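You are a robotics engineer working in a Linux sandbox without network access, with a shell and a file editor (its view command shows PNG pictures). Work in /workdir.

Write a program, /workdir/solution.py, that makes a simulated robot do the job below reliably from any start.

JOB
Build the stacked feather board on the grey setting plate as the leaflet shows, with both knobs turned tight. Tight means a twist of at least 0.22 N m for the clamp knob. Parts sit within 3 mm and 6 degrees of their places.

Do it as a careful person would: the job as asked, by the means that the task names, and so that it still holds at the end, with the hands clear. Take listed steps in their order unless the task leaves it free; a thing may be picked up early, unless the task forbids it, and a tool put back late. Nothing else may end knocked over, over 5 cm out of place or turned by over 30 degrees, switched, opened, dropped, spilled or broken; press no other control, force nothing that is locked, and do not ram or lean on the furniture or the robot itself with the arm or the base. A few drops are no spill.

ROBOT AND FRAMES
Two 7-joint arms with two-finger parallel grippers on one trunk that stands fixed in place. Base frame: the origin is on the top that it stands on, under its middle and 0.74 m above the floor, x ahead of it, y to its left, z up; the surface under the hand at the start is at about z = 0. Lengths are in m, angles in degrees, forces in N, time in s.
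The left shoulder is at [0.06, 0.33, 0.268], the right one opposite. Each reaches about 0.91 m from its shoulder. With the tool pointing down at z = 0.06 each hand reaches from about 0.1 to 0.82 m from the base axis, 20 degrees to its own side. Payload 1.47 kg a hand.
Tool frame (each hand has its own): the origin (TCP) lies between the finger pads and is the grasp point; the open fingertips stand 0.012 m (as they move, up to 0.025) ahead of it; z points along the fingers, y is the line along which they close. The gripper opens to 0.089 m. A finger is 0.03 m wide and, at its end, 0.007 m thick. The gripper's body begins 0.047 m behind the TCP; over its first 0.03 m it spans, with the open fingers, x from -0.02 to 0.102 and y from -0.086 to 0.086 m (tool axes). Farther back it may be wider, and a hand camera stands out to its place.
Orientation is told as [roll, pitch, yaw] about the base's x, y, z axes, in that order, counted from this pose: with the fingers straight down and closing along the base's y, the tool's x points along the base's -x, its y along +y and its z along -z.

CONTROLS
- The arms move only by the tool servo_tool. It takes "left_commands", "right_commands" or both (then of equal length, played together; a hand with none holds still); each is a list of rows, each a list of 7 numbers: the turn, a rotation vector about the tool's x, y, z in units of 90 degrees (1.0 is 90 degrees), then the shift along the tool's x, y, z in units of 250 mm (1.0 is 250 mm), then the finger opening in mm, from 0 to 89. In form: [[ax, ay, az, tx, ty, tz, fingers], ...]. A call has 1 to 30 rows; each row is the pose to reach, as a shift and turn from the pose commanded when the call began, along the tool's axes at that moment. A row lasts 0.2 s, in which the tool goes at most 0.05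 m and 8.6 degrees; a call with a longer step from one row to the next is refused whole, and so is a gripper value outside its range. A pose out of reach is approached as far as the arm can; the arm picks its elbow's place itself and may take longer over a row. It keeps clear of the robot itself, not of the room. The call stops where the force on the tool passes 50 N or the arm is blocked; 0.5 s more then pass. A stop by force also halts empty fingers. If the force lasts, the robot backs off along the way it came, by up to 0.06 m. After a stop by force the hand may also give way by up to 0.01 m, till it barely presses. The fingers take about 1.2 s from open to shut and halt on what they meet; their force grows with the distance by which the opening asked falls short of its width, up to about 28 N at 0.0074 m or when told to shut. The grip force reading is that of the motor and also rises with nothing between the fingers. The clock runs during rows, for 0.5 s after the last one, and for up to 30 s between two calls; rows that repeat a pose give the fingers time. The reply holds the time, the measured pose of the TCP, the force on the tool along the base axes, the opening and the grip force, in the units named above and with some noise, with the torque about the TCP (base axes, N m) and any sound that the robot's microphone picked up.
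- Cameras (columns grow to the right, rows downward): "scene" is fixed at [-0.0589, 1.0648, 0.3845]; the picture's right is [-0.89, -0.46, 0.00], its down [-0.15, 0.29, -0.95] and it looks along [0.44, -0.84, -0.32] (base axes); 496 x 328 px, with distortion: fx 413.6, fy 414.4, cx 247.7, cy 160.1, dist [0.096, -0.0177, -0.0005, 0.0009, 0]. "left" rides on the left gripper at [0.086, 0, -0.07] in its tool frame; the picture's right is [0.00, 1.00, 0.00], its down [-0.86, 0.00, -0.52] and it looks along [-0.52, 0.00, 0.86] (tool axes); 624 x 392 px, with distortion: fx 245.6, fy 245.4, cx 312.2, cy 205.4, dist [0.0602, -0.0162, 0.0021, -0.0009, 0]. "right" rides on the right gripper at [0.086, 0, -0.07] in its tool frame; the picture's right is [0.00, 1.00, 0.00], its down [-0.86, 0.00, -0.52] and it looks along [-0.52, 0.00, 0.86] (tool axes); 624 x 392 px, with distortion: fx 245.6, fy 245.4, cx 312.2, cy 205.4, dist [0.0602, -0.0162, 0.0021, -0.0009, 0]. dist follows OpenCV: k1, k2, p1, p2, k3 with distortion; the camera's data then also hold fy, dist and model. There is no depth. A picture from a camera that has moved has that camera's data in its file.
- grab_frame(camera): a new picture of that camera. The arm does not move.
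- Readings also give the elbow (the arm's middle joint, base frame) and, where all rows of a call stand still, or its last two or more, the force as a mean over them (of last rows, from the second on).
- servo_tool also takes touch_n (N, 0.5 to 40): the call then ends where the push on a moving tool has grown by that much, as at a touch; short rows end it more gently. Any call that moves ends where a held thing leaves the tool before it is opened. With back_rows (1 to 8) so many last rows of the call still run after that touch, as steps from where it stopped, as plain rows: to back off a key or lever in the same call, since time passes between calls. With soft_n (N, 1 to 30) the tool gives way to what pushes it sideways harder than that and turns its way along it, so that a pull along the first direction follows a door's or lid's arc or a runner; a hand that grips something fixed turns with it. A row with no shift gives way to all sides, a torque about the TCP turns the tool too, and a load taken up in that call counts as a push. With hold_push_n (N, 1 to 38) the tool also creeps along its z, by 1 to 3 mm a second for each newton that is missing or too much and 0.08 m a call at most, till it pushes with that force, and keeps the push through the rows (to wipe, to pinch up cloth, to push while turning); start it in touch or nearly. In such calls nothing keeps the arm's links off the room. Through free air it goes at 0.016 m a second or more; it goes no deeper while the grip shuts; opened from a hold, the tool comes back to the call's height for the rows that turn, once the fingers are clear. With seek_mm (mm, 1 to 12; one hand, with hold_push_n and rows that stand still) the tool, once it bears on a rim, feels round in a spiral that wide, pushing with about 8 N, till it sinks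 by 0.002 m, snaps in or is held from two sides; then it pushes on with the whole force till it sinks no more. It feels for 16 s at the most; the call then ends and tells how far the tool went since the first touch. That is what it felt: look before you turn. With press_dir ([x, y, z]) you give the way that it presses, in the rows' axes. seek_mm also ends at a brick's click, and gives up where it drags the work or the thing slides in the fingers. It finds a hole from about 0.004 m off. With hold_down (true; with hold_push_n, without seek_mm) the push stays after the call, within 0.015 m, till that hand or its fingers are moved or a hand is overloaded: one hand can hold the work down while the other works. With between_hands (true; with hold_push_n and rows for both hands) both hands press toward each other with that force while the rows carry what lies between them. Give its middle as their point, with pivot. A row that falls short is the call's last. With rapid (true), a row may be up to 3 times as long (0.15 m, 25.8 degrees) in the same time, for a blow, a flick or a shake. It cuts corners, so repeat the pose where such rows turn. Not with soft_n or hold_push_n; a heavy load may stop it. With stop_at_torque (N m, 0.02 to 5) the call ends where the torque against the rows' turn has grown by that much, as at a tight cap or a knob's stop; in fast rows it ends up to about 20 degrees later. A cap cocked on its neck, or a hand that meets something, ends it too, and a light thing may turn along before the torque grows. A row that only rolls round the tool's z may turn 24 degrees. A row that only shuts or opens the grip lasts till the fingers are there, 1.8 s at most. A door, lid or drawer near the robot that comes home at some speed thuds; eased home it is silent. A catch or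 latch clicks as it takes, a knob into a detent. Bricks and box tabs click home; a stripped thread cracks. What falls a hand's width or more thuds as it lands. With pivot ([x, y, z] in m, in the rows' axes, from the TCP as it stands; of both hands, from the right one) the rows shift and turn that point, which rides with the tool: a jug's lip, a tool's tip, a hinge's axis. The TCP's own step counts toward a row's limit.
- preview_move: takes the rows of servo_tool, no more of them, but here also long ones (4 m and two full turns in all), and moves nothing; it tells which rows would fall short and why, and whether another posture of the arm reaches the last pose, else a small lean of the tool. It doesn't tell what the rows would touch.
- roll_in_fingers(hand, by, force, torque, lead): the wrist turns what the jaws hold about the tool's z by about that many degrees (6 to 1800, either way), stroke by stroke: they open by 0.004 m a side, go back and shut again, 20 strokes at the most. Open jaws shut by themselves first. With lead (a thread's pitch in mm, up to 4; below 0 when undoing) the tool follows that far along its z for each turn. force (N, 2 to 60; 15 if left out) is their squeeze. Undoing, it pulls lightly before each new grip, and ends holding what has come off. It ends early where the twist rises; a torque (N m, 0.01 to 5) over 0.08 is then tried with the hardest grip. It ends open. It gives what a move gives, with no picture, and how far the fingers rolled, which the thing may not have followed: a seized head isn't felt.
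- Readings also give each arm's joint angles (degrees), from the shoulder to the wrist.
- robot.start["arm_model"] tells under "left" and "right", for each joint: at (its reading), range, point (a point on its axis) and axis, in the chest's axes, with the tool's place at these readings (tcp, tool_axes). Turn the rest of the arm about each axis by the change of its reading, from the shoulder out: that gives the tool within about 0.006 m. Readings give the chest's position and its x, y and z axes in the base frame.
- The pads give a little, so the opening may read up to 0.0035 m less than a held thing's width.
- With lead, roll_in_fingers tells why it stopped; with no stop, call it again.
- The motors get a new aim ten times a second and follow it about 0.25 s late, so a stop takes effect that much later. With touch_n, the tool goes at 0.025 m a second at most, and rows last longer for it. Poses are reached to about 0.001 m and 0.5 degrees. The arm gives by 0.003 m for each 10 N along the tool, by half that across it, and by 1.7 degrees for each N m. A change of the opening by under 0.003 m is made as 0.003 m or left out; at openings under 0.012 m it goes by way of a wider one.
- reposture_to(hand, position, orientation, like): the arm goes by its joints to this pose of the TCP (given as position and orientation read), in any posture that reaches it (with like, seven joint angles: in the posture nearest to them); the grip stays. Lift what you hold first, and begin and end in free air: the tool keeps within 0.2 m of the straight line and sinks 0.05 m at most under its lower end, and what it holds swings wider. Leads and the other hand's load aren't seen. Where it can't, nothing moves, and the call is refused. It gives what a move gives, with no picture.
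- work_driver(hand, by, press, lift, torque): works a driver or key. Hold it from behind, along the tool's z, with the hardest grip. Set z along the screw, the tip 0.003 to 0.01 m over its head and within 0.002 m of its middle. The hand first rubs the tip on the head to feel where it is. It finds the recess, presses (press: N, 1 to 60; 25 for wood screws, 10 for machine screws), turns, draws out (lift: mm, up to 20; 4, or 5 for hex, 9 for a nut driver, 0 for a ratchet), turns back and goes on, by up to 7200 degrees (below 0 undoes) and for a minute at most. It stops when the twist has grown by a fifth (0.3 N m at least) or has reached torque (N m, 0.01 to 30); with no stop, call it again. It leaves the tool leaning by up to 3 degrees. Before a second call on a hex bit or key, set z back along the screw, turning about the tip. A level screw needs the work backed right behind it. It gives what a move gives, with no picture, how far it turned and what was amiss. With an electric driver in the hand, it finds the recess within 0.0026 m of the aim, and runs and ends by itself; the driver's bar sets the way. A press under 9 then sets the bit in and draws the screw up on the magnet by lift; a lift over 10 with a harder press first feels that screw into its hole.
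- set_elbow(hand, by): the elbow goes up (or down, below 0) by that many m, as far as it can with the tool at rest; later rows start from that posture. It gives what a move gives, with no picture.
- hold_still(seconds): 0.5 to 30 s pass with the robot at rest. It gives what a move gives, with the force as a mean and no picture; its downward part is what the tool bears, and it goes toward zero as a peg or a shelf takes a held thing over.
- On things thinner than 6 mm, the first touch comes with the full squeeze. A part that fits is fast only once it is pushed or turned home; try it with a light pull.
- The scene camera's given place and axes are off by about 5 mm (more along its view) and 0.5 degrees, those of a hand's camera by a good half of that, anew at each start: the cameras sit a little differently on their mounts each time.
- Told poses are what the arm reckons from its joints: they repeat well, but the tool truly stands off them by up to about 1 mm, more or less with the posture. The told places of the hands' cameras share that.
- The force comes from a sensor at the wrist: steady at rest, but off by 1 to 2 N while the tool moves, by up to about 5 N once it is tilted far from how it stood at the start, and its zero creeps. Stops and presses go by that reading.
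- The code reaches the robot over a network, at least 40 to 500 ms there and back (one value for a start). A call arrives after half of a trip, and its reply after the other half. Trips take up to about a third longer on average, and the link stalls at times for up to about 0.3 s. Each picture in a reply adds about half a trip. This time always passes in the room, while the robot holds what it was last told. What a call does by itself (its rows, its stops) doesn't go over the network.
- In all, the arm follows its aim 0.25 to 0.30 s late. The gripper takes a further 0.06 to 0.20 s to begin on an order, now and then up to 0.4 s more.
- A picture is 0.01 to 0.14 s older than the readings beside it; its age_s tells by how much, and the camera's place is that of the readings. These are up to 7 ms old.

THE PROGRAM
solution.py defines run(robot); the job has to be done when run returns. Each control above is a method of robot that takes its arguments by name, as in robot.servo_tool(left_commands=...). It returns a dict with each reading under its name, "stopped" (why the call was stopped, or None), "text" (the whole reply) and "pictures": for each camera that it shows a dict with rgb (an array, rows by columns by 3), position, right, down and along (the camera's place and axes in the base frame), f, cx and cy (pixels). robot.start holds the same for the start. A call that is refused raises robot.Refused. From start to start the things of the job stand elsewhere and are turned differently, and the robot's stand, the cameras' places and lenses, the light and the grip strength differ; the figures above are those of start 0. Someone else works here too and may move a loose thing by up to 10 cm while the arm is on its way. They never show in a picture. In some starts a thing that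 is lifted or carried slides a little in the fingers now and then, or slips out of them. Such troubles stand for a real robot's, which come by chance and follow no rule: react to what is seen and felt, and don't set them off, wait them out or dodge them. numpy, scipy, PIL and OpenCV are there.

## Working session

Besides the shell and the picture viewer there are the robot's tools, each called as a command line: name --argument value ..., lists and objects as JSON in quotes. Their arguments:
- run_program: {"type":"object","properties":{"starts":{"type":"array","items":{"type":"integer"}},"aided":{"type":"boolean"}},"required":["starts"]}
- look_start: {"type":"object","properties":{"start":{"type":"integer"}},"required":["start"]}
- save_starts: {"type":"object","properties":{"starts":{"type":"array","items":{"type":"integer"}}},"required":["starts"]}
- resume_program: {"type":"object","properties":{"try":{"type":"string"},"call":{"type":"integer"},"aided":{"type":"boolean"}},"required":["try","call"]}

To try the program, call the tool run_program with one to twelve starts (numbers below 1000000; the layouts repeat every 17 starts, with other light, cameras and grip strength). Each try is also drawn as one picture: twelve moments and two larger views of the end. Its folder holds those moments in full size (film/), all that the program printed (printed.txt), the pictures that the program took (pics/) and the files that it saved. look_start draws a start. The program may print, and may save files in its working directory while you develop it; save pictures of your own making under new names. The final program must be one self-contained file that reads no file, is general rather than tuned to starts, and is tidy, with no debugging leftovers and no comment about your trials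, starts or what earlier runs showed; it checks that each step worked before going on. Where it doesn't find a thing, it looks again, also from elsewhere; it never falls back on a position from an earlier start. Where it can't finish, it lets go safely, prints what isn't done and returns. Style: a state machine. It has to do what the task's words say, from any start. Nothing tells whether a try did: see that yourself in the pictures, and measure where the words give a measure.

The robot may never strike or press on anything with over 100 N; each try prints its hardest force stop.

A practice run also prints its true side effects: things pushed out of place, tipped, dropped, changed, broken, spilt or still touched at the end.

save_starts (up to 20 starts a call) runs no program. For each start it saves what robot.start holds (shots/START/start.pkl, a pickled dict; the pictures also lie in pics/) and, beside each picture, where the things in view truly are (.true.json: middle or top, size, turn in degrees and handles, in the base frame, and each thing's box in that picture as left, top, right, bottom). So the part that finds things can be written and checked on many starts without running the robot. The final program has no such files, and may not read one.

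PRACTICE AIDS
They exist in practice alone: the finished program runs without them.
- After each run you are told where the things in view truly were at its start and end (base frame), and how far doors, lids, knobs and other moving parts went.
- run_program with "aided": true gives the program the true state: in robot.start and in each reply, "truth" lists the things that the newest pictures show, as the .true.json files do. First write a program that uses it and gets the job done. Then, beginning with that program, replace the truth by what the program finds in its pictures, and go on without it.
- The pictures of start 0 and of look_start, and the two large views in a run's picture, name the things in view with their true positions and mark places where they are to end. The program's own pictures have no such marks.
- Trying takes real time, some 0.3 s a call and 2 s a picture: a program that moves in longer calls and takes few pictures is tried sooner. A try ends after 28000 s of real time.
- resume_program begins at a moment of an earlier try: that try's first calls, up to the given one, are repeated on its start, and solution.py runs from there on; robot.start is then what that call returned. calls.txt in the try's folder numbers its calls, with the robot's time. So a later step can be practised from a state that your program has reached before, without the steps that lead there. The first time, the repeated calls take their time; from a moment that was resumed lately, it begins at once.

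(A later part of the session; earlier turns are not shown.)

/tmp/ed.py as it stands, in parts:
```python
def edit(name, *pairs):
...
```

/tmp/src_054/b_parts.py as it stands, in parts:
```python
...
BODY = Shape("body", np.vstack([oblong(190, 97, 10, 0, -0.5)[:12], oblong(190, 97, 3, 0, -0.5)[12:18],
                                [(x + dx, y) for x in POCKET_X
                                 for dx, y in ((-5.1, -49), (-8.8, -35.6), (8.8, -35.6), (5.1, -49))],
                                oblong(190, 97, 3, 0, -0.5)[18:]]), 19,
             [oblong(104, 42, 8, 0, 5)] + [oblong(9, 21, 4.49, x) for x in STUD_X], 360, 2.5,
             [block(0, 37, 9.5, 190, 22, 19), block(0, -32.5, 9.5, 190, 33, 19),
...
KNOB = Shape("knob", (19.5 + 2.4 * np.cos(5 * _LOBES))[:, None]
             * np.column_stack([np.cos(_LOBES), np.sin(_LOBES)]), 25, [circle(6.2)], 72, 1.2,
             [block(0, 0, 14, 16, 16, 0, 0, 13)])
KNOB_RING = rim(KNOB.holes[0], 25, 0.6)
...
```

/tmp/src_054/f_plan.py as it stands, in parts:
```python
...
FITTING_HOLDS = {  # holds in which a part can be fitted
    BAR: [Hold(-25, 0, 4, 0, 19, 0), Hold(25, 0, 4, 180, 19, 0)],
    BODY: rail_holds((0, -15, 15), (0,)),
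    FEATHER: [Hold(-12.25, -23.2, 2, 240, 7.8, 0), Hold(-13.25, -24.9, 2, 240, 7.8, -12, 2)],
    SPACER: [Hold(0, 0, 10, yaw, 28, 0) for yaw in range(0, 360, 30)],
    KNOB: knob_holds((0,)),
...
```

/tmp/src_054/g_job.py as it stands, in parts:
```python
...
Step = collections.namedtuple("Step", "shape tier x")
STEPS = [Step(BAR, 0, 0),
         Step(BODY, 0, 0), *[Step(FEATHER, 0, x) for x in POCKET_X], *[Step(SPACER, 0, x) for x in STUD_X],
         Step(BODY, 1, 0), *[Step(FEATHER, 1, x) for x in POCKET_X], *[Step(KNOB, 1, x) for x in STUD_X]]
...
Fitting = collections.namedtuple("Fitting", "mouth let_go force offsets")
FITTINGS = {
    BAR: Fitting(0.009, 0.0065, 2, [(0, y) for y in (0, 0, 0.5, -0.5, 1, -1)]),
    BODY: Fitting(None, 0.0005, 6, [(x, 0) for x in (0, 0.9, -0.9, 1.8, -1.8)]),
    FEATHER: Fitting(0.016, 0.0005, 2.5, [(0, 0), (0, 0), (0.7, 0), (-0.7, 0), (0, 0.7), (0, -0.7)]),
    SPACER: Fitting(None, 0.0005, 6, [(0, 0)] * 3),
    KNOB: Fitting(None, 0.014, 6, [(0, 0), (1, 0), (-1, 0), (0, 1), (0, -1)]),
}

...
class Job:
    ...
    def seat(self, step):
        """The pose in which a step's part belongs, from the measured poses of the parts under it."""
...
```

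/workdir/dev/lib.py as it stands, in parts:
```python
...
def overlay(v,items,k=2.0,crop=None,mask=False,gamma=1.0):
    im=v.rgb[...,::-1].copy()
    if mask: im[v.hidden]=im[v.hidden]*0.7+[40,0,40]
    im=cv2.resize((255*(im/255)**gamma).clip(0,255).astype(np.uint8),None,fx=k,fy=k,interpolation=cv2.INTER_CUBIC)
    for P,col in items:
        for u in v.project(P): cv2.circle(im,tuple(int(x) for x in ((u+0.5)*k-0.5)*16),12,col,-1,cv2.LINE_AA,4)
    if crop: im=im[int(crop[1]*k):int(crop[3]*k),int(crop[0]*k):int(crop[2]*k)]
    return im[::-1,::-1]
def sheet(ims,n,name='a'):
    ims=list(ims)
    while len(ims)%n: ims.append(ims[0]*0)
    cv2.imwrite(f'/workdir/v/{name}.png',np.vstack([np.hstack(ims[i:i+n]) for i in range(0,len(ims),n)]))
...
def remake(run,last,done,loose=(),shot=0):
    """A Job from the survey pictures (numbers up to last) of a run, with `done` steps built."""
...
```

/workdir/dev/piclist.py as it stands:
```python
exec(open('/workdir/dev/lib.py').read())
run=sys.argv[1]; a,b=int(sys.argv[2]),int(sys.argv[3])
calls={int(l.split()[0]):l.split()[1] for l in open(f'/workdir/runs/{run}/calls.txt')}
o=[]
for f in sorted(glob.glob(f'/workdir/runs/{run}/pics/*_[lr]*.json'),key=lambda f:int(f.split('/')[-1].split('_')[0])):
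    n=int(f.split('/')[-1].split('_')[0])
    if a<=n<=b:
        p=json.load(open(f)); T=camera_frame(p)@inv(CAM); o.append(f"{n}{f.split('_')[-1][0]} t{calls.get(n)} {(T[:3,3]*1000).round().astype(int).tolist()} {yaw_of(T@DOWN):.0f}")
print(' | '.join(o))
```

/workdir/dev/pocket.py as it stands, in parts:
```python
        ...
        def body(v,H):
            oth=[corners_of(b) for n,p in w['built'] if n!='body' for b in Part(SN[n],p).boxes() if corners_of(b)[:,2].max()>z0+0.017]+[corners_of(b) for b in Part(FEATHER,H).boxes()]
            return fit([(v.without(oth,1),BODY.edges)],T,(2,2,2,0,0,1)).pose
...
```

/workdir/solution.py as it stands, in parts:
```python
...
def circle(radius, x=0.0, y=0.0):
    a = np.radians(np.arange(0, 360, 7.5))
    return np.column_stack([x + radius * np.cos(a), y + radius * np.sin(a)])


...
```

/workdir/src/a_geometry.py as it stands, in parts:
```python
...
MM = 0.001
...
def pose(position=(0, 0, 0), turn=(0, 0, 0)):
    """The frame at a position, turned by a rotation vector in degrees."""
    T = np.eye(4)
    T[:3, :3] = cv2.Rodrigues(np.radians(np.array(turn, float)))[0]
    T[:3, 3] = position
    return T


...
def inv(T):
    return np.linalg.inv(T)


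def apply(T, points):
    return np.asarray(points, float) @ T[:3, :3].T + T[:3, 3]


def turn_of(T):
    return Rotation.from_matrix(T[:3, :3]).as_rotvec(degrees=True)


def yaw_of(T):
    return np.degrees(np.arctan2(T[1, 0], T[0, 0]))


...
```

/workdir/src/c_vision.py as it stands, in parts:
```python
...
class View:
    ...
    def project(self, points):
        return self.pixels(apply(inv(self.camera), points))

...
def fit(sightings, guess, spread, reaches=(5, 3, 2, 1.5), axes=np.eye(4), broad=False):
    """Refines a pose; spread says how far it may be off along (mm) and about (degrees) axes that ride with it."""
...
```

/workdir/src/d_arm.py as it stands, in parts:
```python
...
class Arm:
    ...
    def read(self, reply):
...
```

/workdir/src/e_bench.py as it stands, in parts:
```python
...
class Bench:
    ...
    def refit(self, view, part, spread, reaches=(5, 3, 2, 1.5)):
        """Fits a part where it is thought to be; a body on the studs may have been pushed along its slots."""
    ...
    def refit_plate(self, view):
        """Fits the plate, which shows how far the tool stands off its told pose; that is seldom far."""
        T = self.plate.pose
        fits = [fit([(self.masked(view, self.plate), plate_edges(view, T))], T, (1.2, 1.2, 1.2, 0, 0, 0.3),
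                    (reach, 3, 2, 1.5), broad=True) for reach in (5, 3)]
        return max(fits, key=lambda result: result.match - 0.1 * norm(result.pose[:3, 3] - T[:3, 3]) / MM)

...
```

View /workdir/v/a.png

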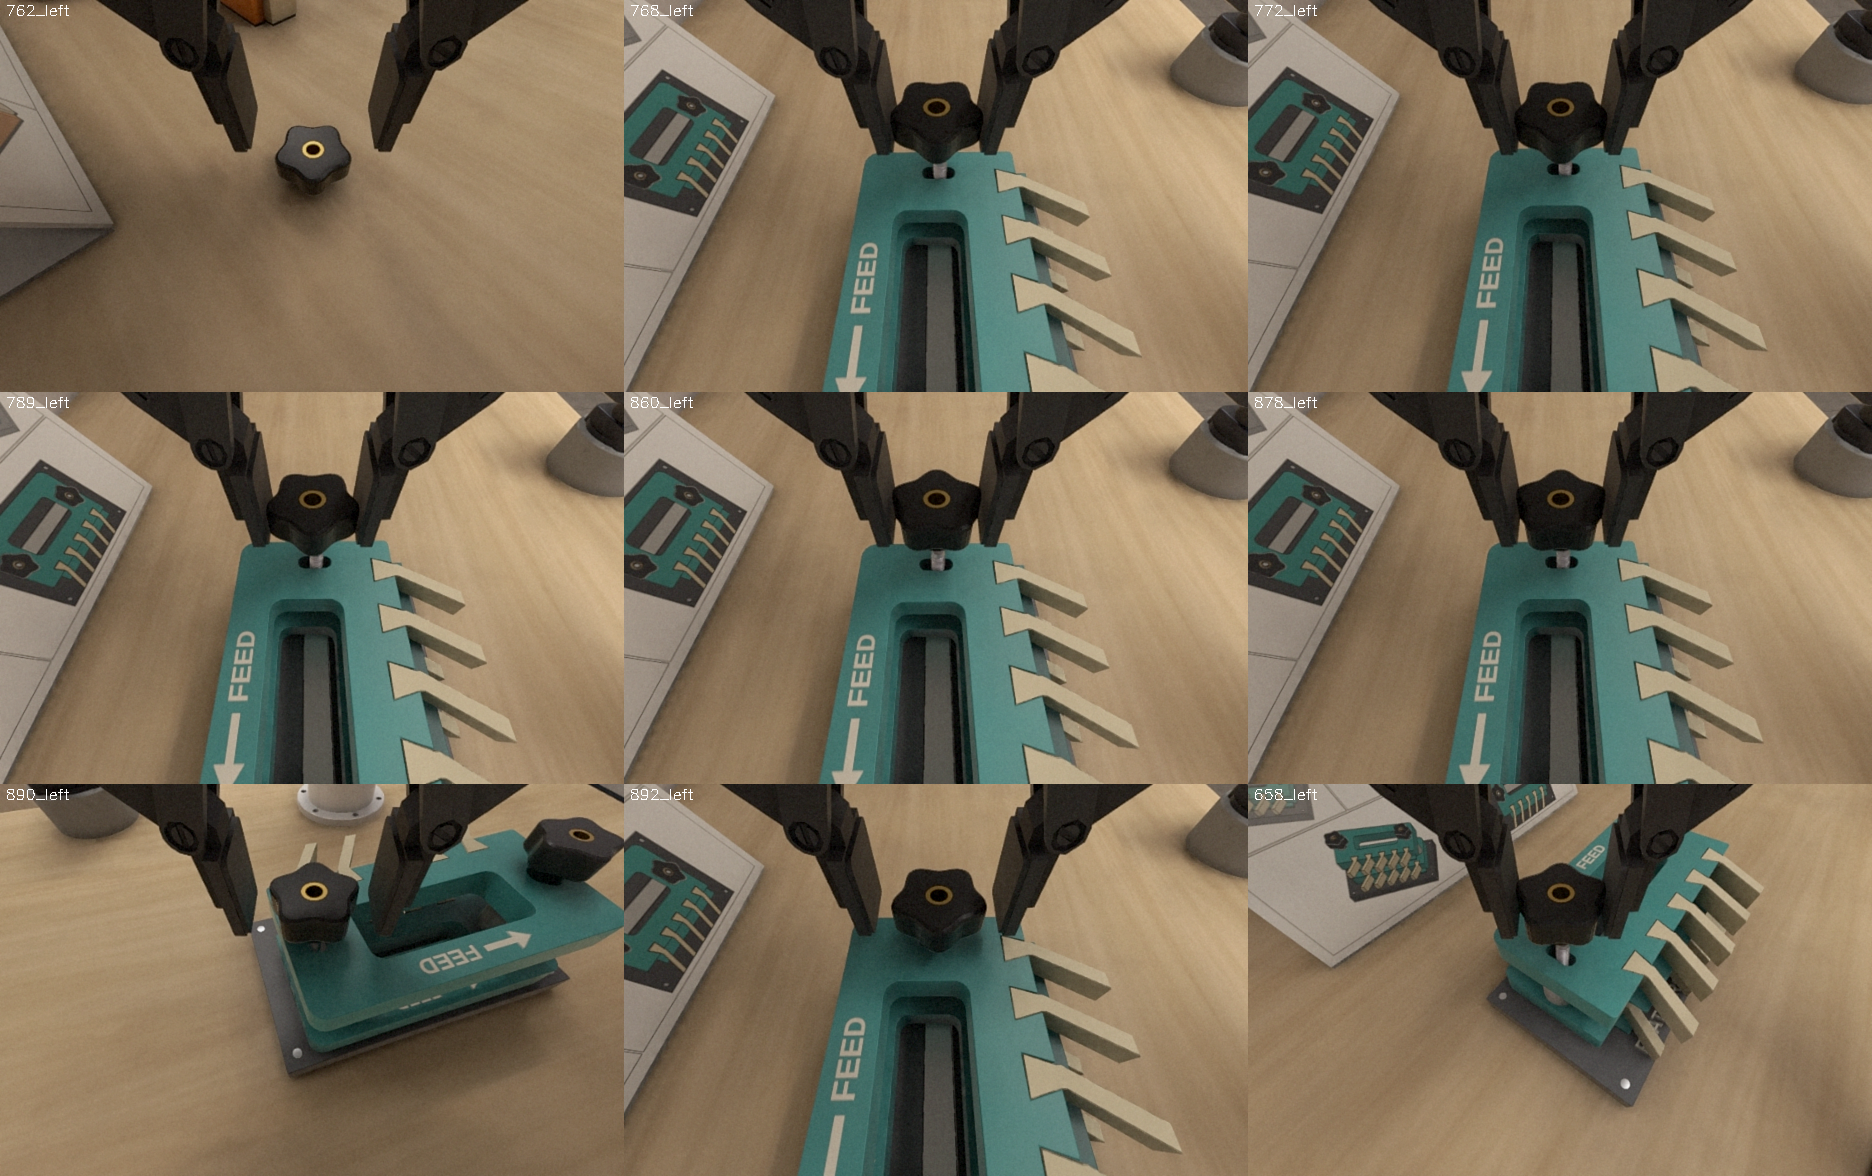

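```bash
cd /workdir; ls runs/054_start116; python dev/piclist.py 054_start116 0 140; cat > dev/y10.py <<'E'
exec(open('/workdir/dev/lib.py').read())
last=int(sys.argv[1])
j,view=remake('054_start116',last,15,[]); b=j.bench
print('plate',j.plate[:2,3]/MM,yaw_of(j.plate),[ (a.mount[:3,3]/MM,turn_of(inv(CAM)@a.mount)) for a in j.crew])
for n in (615,624,635,644,658,663,682,754,768,772,860,878):
    v=view(n,41 if n>650 and n!=754 else 50)
    r=b.refit_plate(v); body=j.placed[Step(BODY,1,0)]
    q=b.refit(v,body,(2,2,1.5,0,0,1))
    s=''
    if n>650:
        T=v.tool@inv(FITTING_HOLDS[KNOB][0].frame)
        h=fit([(v,KNOB_RING)],T,(3,1,0,0,0,0),(12,8,5,3,2.5),FITTING_HOLDS[KNOB][0].frame)
        s='held %s %.2f'%((inv(v.tool)@h.pose)[:3,3]/MM,h.match)
    print(n,v.tool[:3,3]/MM,'plate',(r.pose[:3,3]-j.plate[:3,3])/MM,'%.2f %.2f'%r[1:],'body',(q.pose[:3,3]-body.pose[:3,3])/MM,'%.2f %.2f'%q[1:],s)
for ns,g in (((692,694),(352,346)),((890,892),(352,189))):
    vs=[view(n,57) for n in ns]
    T=vs[0].tool@inv(FITTING_HOLDS[KNOB][0].frame)
    f=fit([(v,KNOB_RING) for v in vs],T,(2,2,2,0,0,0),(9,7,5,3,2)); print(ns,T[:3,3]/MM,f.pose[:3,3]/MM,f.match)
print([j.seat(s)[:3,3]/MM for s in STEPS[-2:]])
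E

```

```text
calls.txt
film
film.png
pics
printed.txt
solution.py
0l tNone [427, 478, 244] 0 | 0r tNone [385, 70, 326] -0 | 7l t17.4 [300, 170, 259] -0 | 10l t19.4 [340, 565, 259] 90 | 13l t26.1 [340, 395, 260] 90 | 15l t27.6 [340, 275, 260] 90 | 18l t32.9 [340, 165, 259] -90 | 20l t35.3 [336, 216, 200] -90 | 23l t40.0 [336, 306, 170] 90 | 25l t44.5 [365, 245, 199] 20 | 28l t49.4 [356, 105, 180] 90 | 35r t66.3 [339, -5, 260] -90 | 38r t73.3 [339, -176, 260] -90 | 40r t89.4 [335, 215, 200] -90 | 43r t94.8 [335, 304, 170] 90 | 46r t96.7 [365, 245, 201] 20 | 49r t100.7 [354, 105, 181] 90 | 57l t114.7 [434, 217, 169] 177 | 62l t122.7 [433, 217, 115] 177 | 75l t146.0 [499, 251, 129] -150 | 80l t155.7 [493, 220, 170] 119 | 84l t161.9 [494, 220, 59] 119 | 92l t173.5 [352, 245, 59] 90 | 110l t201.9 [350, 244, 169] 90 | 115l t213.4 [429, 563, 170] -87 | 119l t217.5 [428, 562, 59] -87 | 126l t232.7 [318, 270, 139] -90 | 134l t246.6 [317, 270, 170] -90
```

```bash
cd /workdir; OMP_NUM_THREADS=1 python dev/y10.py 49
```

```text
left cal 0.96
right cal 0.98
plate [335.125 269.645] -90.05672392144933 [(array([ 87.1  ,  -0.805, -69.938]), array([-0.051,  0.391,  0.539])), (array([ 87.041,  -3.89 , -67.496]), array([-0.091,  0.135,  0.234]))]
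615 [280.052 208.202 170.076] plate [ 0.552 -1.548  0.098] 0.19 0.98 body [ 2.983 -1.507 -1.738] 0.67 0.88 
624 [388.046 270.09  169.865] plate [ 0.376 -0.675 -0.271] 0.25 0.71 body [ 2.106 -0.807  0.014] 0.59 0.94 
635 [388.755 270.106 170.184] plate [ 0.328 -0.622 -0.733] 0.29 0.78 body [ 2.54  -0.652  0.024] 0.60 0.93 
644 [388.34  270.109 169.789] plate [ 0.497 -0.565 -0.334] 0.27 0.71 body [ 2.217 -0.602 -0.029] 0.60 0.94 
658 [351.501 348.446 142.515] plate [ 0.586 -0.522 -0.188] 0.14 1.00 body [ 0.86  -0.709  0.506] 0.31 0.48 held [-0.784 -1.141 32.784] 0.92
663 [352.319 349.666 141.708] plate [ 0.294 -0.648  0.061] 0.13 1.00 body [ 1.091 -1.042  0.381] 0.30 0.50 held [-0.805 -1.115 32.784] 0.94
682 [353.021 349.28  142.396] plate [ 0.495 -0.552  0.022] 0.13 1.00 body [ 1.367 -0.854 -0.193] 0.30 0.50 held [-0.827 -1.118 32.784] 0.89
754 [350.487 346.954 190.756] plate [ 0.72  -1.55   0.556] 0.08 1.00 body [ 1.381 -1.107  0.509] 0.69 0.83 held [ 0.301  0.154 32.784] 0.15
768 [351.818 192.395 143.684] plate [0. 0. 0.] 0.01 0.00 body [0.222 0.19  0.588] 0.40 0.81 held [-2.119 -0.999 32.784] 0.68
772 [352.528 194.585 142.196] plate [0. 0. 0.] 0.01 0.00 body [0.24  0.093 0.251] 0.39 0.81 held [-2.151 -1.024 32.784] 0.62
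860 [351.825 192.507 142.77 ] plate [ 0.458  0.    -0.201] 0.01 0.75 body [0.87  0.453 0.402] 0.40 0.81 held [-2.34  -1.101 32.784] 0.58
878 [352.367 194.594 143.108] plate [0. 0. 0.] 0.01 0.00 body [0.761 0.553 0.518] 0.40 0.81 held [-2.293 -1.131 32.784] 0.65
(692, 694) [352.277 345.688  89.706] [350.428 345.836  90.122] 0.5615384615384615
(890, 892) [351.858 189.198  91.134] [350.509 191.155  90.937] 0.5615384615384615
[array([350.202, 347.63 ,  84.   ]), array([350.048, 191.63 ,  84.   ])]
```

```bash
cd /workdir; cat > dev/y11.py <<'E'
exec(open('/workdir/dev/lib.py').read())
j,view=remake('054_start116',49,15,[]); b=j.bench
ims=[]; keep=[]
for n in (658,768,860,878):
    v=view(n,41); T=v.tool@inv(FITTING_HOLDS[KNOB][0].frame); keep.append(v)
    h=fit([(v,KNOB_RING)],T,(3,1,0,0,0,0),(12,8,5,3,2.5),FITTING_HOLDS[KNOB][0].frame)
    c=v.project(apply(T,(0,0,0.025))).round().astype(int)
    ims.append(overlay(v,[(apply(T,KNOB_RING[::3,:3]),(0,255,0)),(apply(h.pose,KNOB_RING[::2,:3]),(0,0,255))],8,(c[0]-25,c[1]-25,c[0]+25,c[1]+25),gamma=0.6))
for ns in ((692,694),(890,892)):
    vs=[view(n,57) for n in ns]; keep+=vs
    T=vs[0].tool@inv(FITTING_HOLDS[KNOB][0].frame)
    f=fit([(v,KNOB_RING) for v in vs],T,(2,2,2,0,0,0),(9,7,5,3,2))
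    for v in vs:
        c=v.project(apply(T,(0,0,0.025))).round().astype(int)
        ims.append(overlay(v,[(apply(T,KNOB_RING[::3,:3]),(0,255,0)),(apply(f.pose,KNOB_RING[::2,:3]),(0,0,255))],8,(c[0]-25,c[1]-25,c[0]+25,c[1]+25),gamma=0.6))
sheet(ims,4)
for v in keep: del v.arm
pickle.dump([(v.rgb.astype(np.uint8),v.focal,v.centre,v.dist,v.tool,v.mount) for v in keep],open('/tmp/k116.pkl','wb'))
E
OMP_NUM_THREADS=1 python dev/y11.py
```

```text
left cal 0.96
right cal 0.98
```

View /workdir/v/a.png

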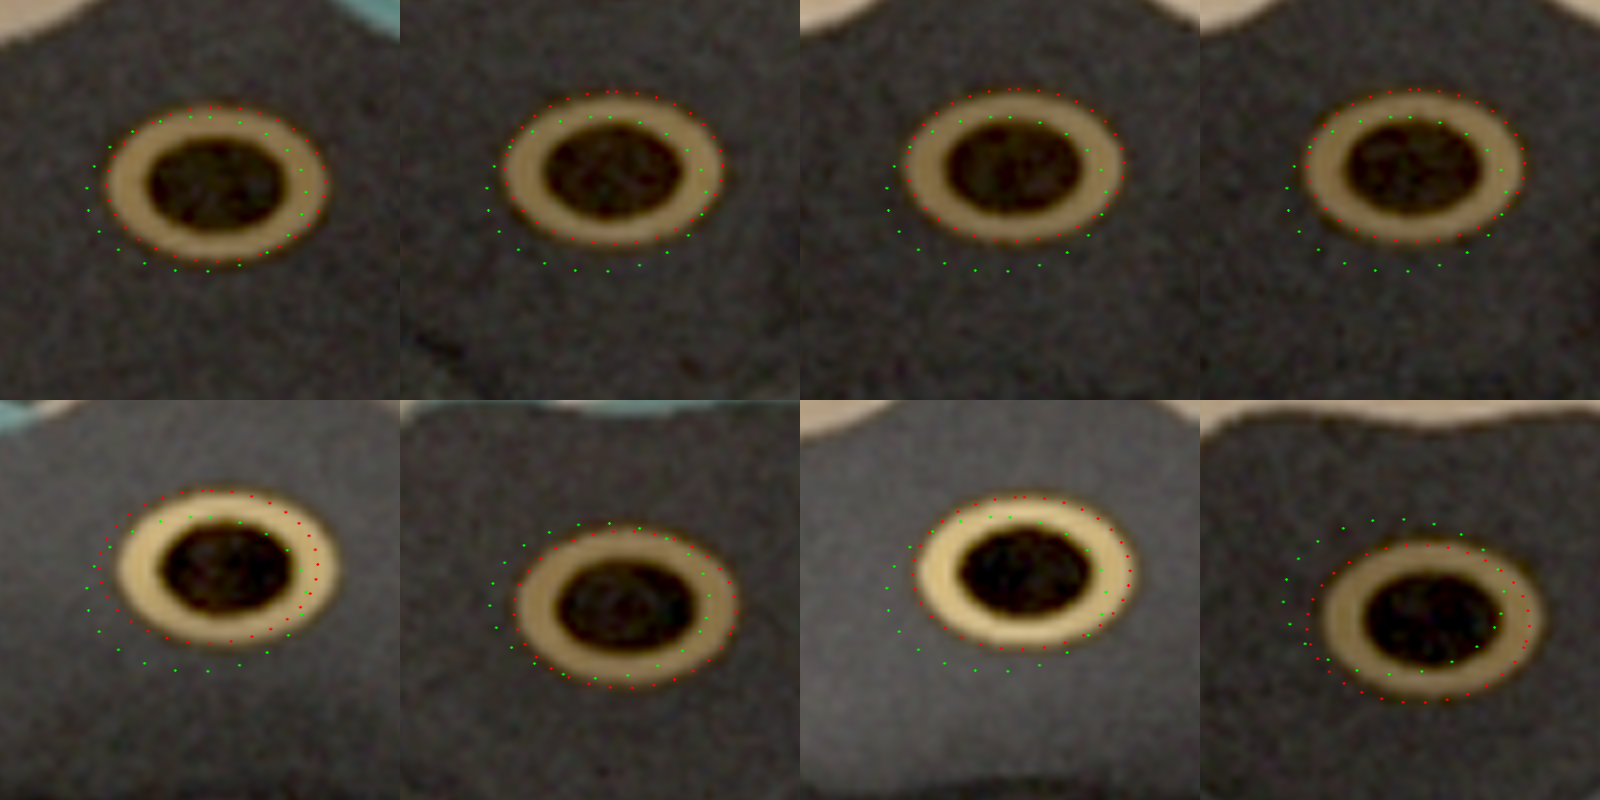

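```bash
cd /workdir; cat > /tmp/e1.py <<'E'
exec(open('/workdir/dev/ed.py').read())
edit('g_job.py','''    KNOB: Fitting(None, 0.014, 6, [(0, 0), (1, 0), (-1, 0), (0, 1), (0, -1)]),
''','''    KNOB: Fitting(None, 0.014, 6, [(0, 0), (1, 0), (-1, 0), (0, 1), (0, -1), *circle(2.1)[::8]]),
''')
E
python /tmp/e1.py; python build.py final; awk 'length>120' solution.py; python -m pyflakes solution.py 2>&1 | head; grep -c dbg solution.py; sed -n 1,18p solution.py; python -c "
import solution as s; print(s.FITTINGS[s.KNOB].offsets)"; rm -rf /tmp/src_055; cp -r src /tmp/src_055; cp solution.py /tmp/solution_055.py; diff /tmp/solution_054.py solution.py
```

```text
2069 lines
python3.13: No module named pyflakes
0
"""Builds the stacked feather board on the grey setting plate.

The leaflet's order: the mitre bar into the groove, a body over its studs, five feathers, two spacers,
the second body, five more feathers, and the two clamp knobs turned tight.

The parts are found and measured by fitting their outlines to the pictures of the hands' cameras.
The work is done by the state machine `Job`:

    the beginning:                raise_elbows -> seek_plate -> survey -> choose
    each part:                    choose -> approach -> take -> carry -> line_up -> enter -> lower -> check -> choose
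    a knob:                       ... enter -> start_thread -> find_axis -> screw -> check
    a part that is hard to get:   ... carry -> set_down -> choose
    a body that lies askew:       choose -> square_up -> check
    a part that is missing:       choose -> search, hunt -> examine -> choose
    any fault:                    recover -> choose; after too many, give_up
    nothing left to do:           choose -> finish
"""

[(0, 0), (1, 0), (-1, 0), (0, 1), (0, -1), array([2.1, 0. ]), array([1.05      , 1.81865335]), array([-1.05      ,  1.81865335]), array([-2.10000000e+00,  2.57175828e-16]), array([-1.05      , -1.81865335]), array([ 1.05      , -1.81865335])]
9c9,10
<     seek_plate -> survey -> choose -> approach -> take -> carry -> line_up -> enter -> lower -> check -> choose
---
>     the beginning:                raise_elbows -> seek_plate -> survey -> choose
>     each part:                    choose -> approach -> take -> carry -> line_up -> enter -> lower -> check -> choose
354a356,365
> def slid(view, shape, T):
>     """A better guess at a bar's pose: its long edges match anywhere along them, so it is tried all along."""
>     if shape is not BAR:
>         return T
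>     fits = {x: fit([(view, BAR.edges)], T @ flat(x * MM, 0), (3, 3, 0, 0, 0, 4), (7, 5, 3, 2, 1.5))
>             for x in range(-40, 41, 5)}
>     best = max(fits, key=lambda x: fits[x].seen * (2 * fits[x].match - 1) + 0.03 * (x == 0))
>     return fits[best].pose if best else T
> 
> 
462c473
<         guesses = [guess] + [guess @ flat(0, y * MM, 0, 180) for y in (-6, 3) if shape is BODY]
---
>         guesses = [slid(view, shape, guess)] + [guess @ flat(0, y * MM, 0, 180) for y in (-6, 3) if shape is BODY]
691c702
<         """The arm's foot, with its flange."""
---
>         """The arm's foot, with its flange and the plugs at its back."""
693,694c704,706
<         return [block(x, y, 135, 0, 0, 270, 0, 52 + margin), block(x, y, 4, 0, 0, 0, 0, 30)] + [
<             block(x, y, 4, 110, 44, 0, yaw, 5) for yaw in (0, 45, 90, 135)]
---
>         return [block(x, y, 135, 0, 0, 270, 0, 52 + margin), block(x, y, 4, 0, 0, 0, 0, 30),
>                 *[block(x, y, 4, 110, 44, 0, yaw, 5) for yaw in (0, 45, 90, 135)],
>                 block(x - 75, y, 30, 60, 40, 40, 0, 5)]
880c892
<         self.cells = grid((0, -0.9), (0.85, 1.1), 0, LEAFLET.grain)
---
>         self.cells = grid((-0.16, -0.9), (0.85, 1.1), 0, LEAFLET.grain)
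902c914,915
<         for T, _ in best_places((~self.bare * (0.95 + 0.05 * paper)).astype(np.float32), self.cells, LEAFLET, 3):
---
>         covered = ~self.bare & (self.cells[..., 0] > -0.001)
>         for T, _ in best_places((covered * (0.95 + 0.05 * paper)).astype(np.float32), self.cells, LEAFLET, 3):
948c961
<         squares = places // 0.25 @ (1, 4)
---
>         squares = places // 0.25 @ (1, 5)
977,979c990,992
<         built = part in self.built
<         sightings = [(self.masked(view, part), KNOB_RING if built and part.shape is KNOB else part.shape.edges)]
<         fits = [fit(sightings, part.pose, spread, reaches)]
---
>         built, view = part in self.built, self.masked(view, part)
>         sightings = [(view, KNOB_RING if built and part.shape is KNOB else part.shape.edges)]
>         fits = [fit(sightings, slid(view, part.shape, part.pose), spread, reaches)]
1293c1306
<     KNOB: Fitting(None, 0.014, 6, [(0, 0), (1, 0), (-1, 0), (0, 1), (0, -1)]),
---
>     KNOB: Fitting(None, 0.014, 6, [(0, 0), (1, 0), (-1, 0), (0, 1), (0, -1), *circle(2.1)[::8]]),
```

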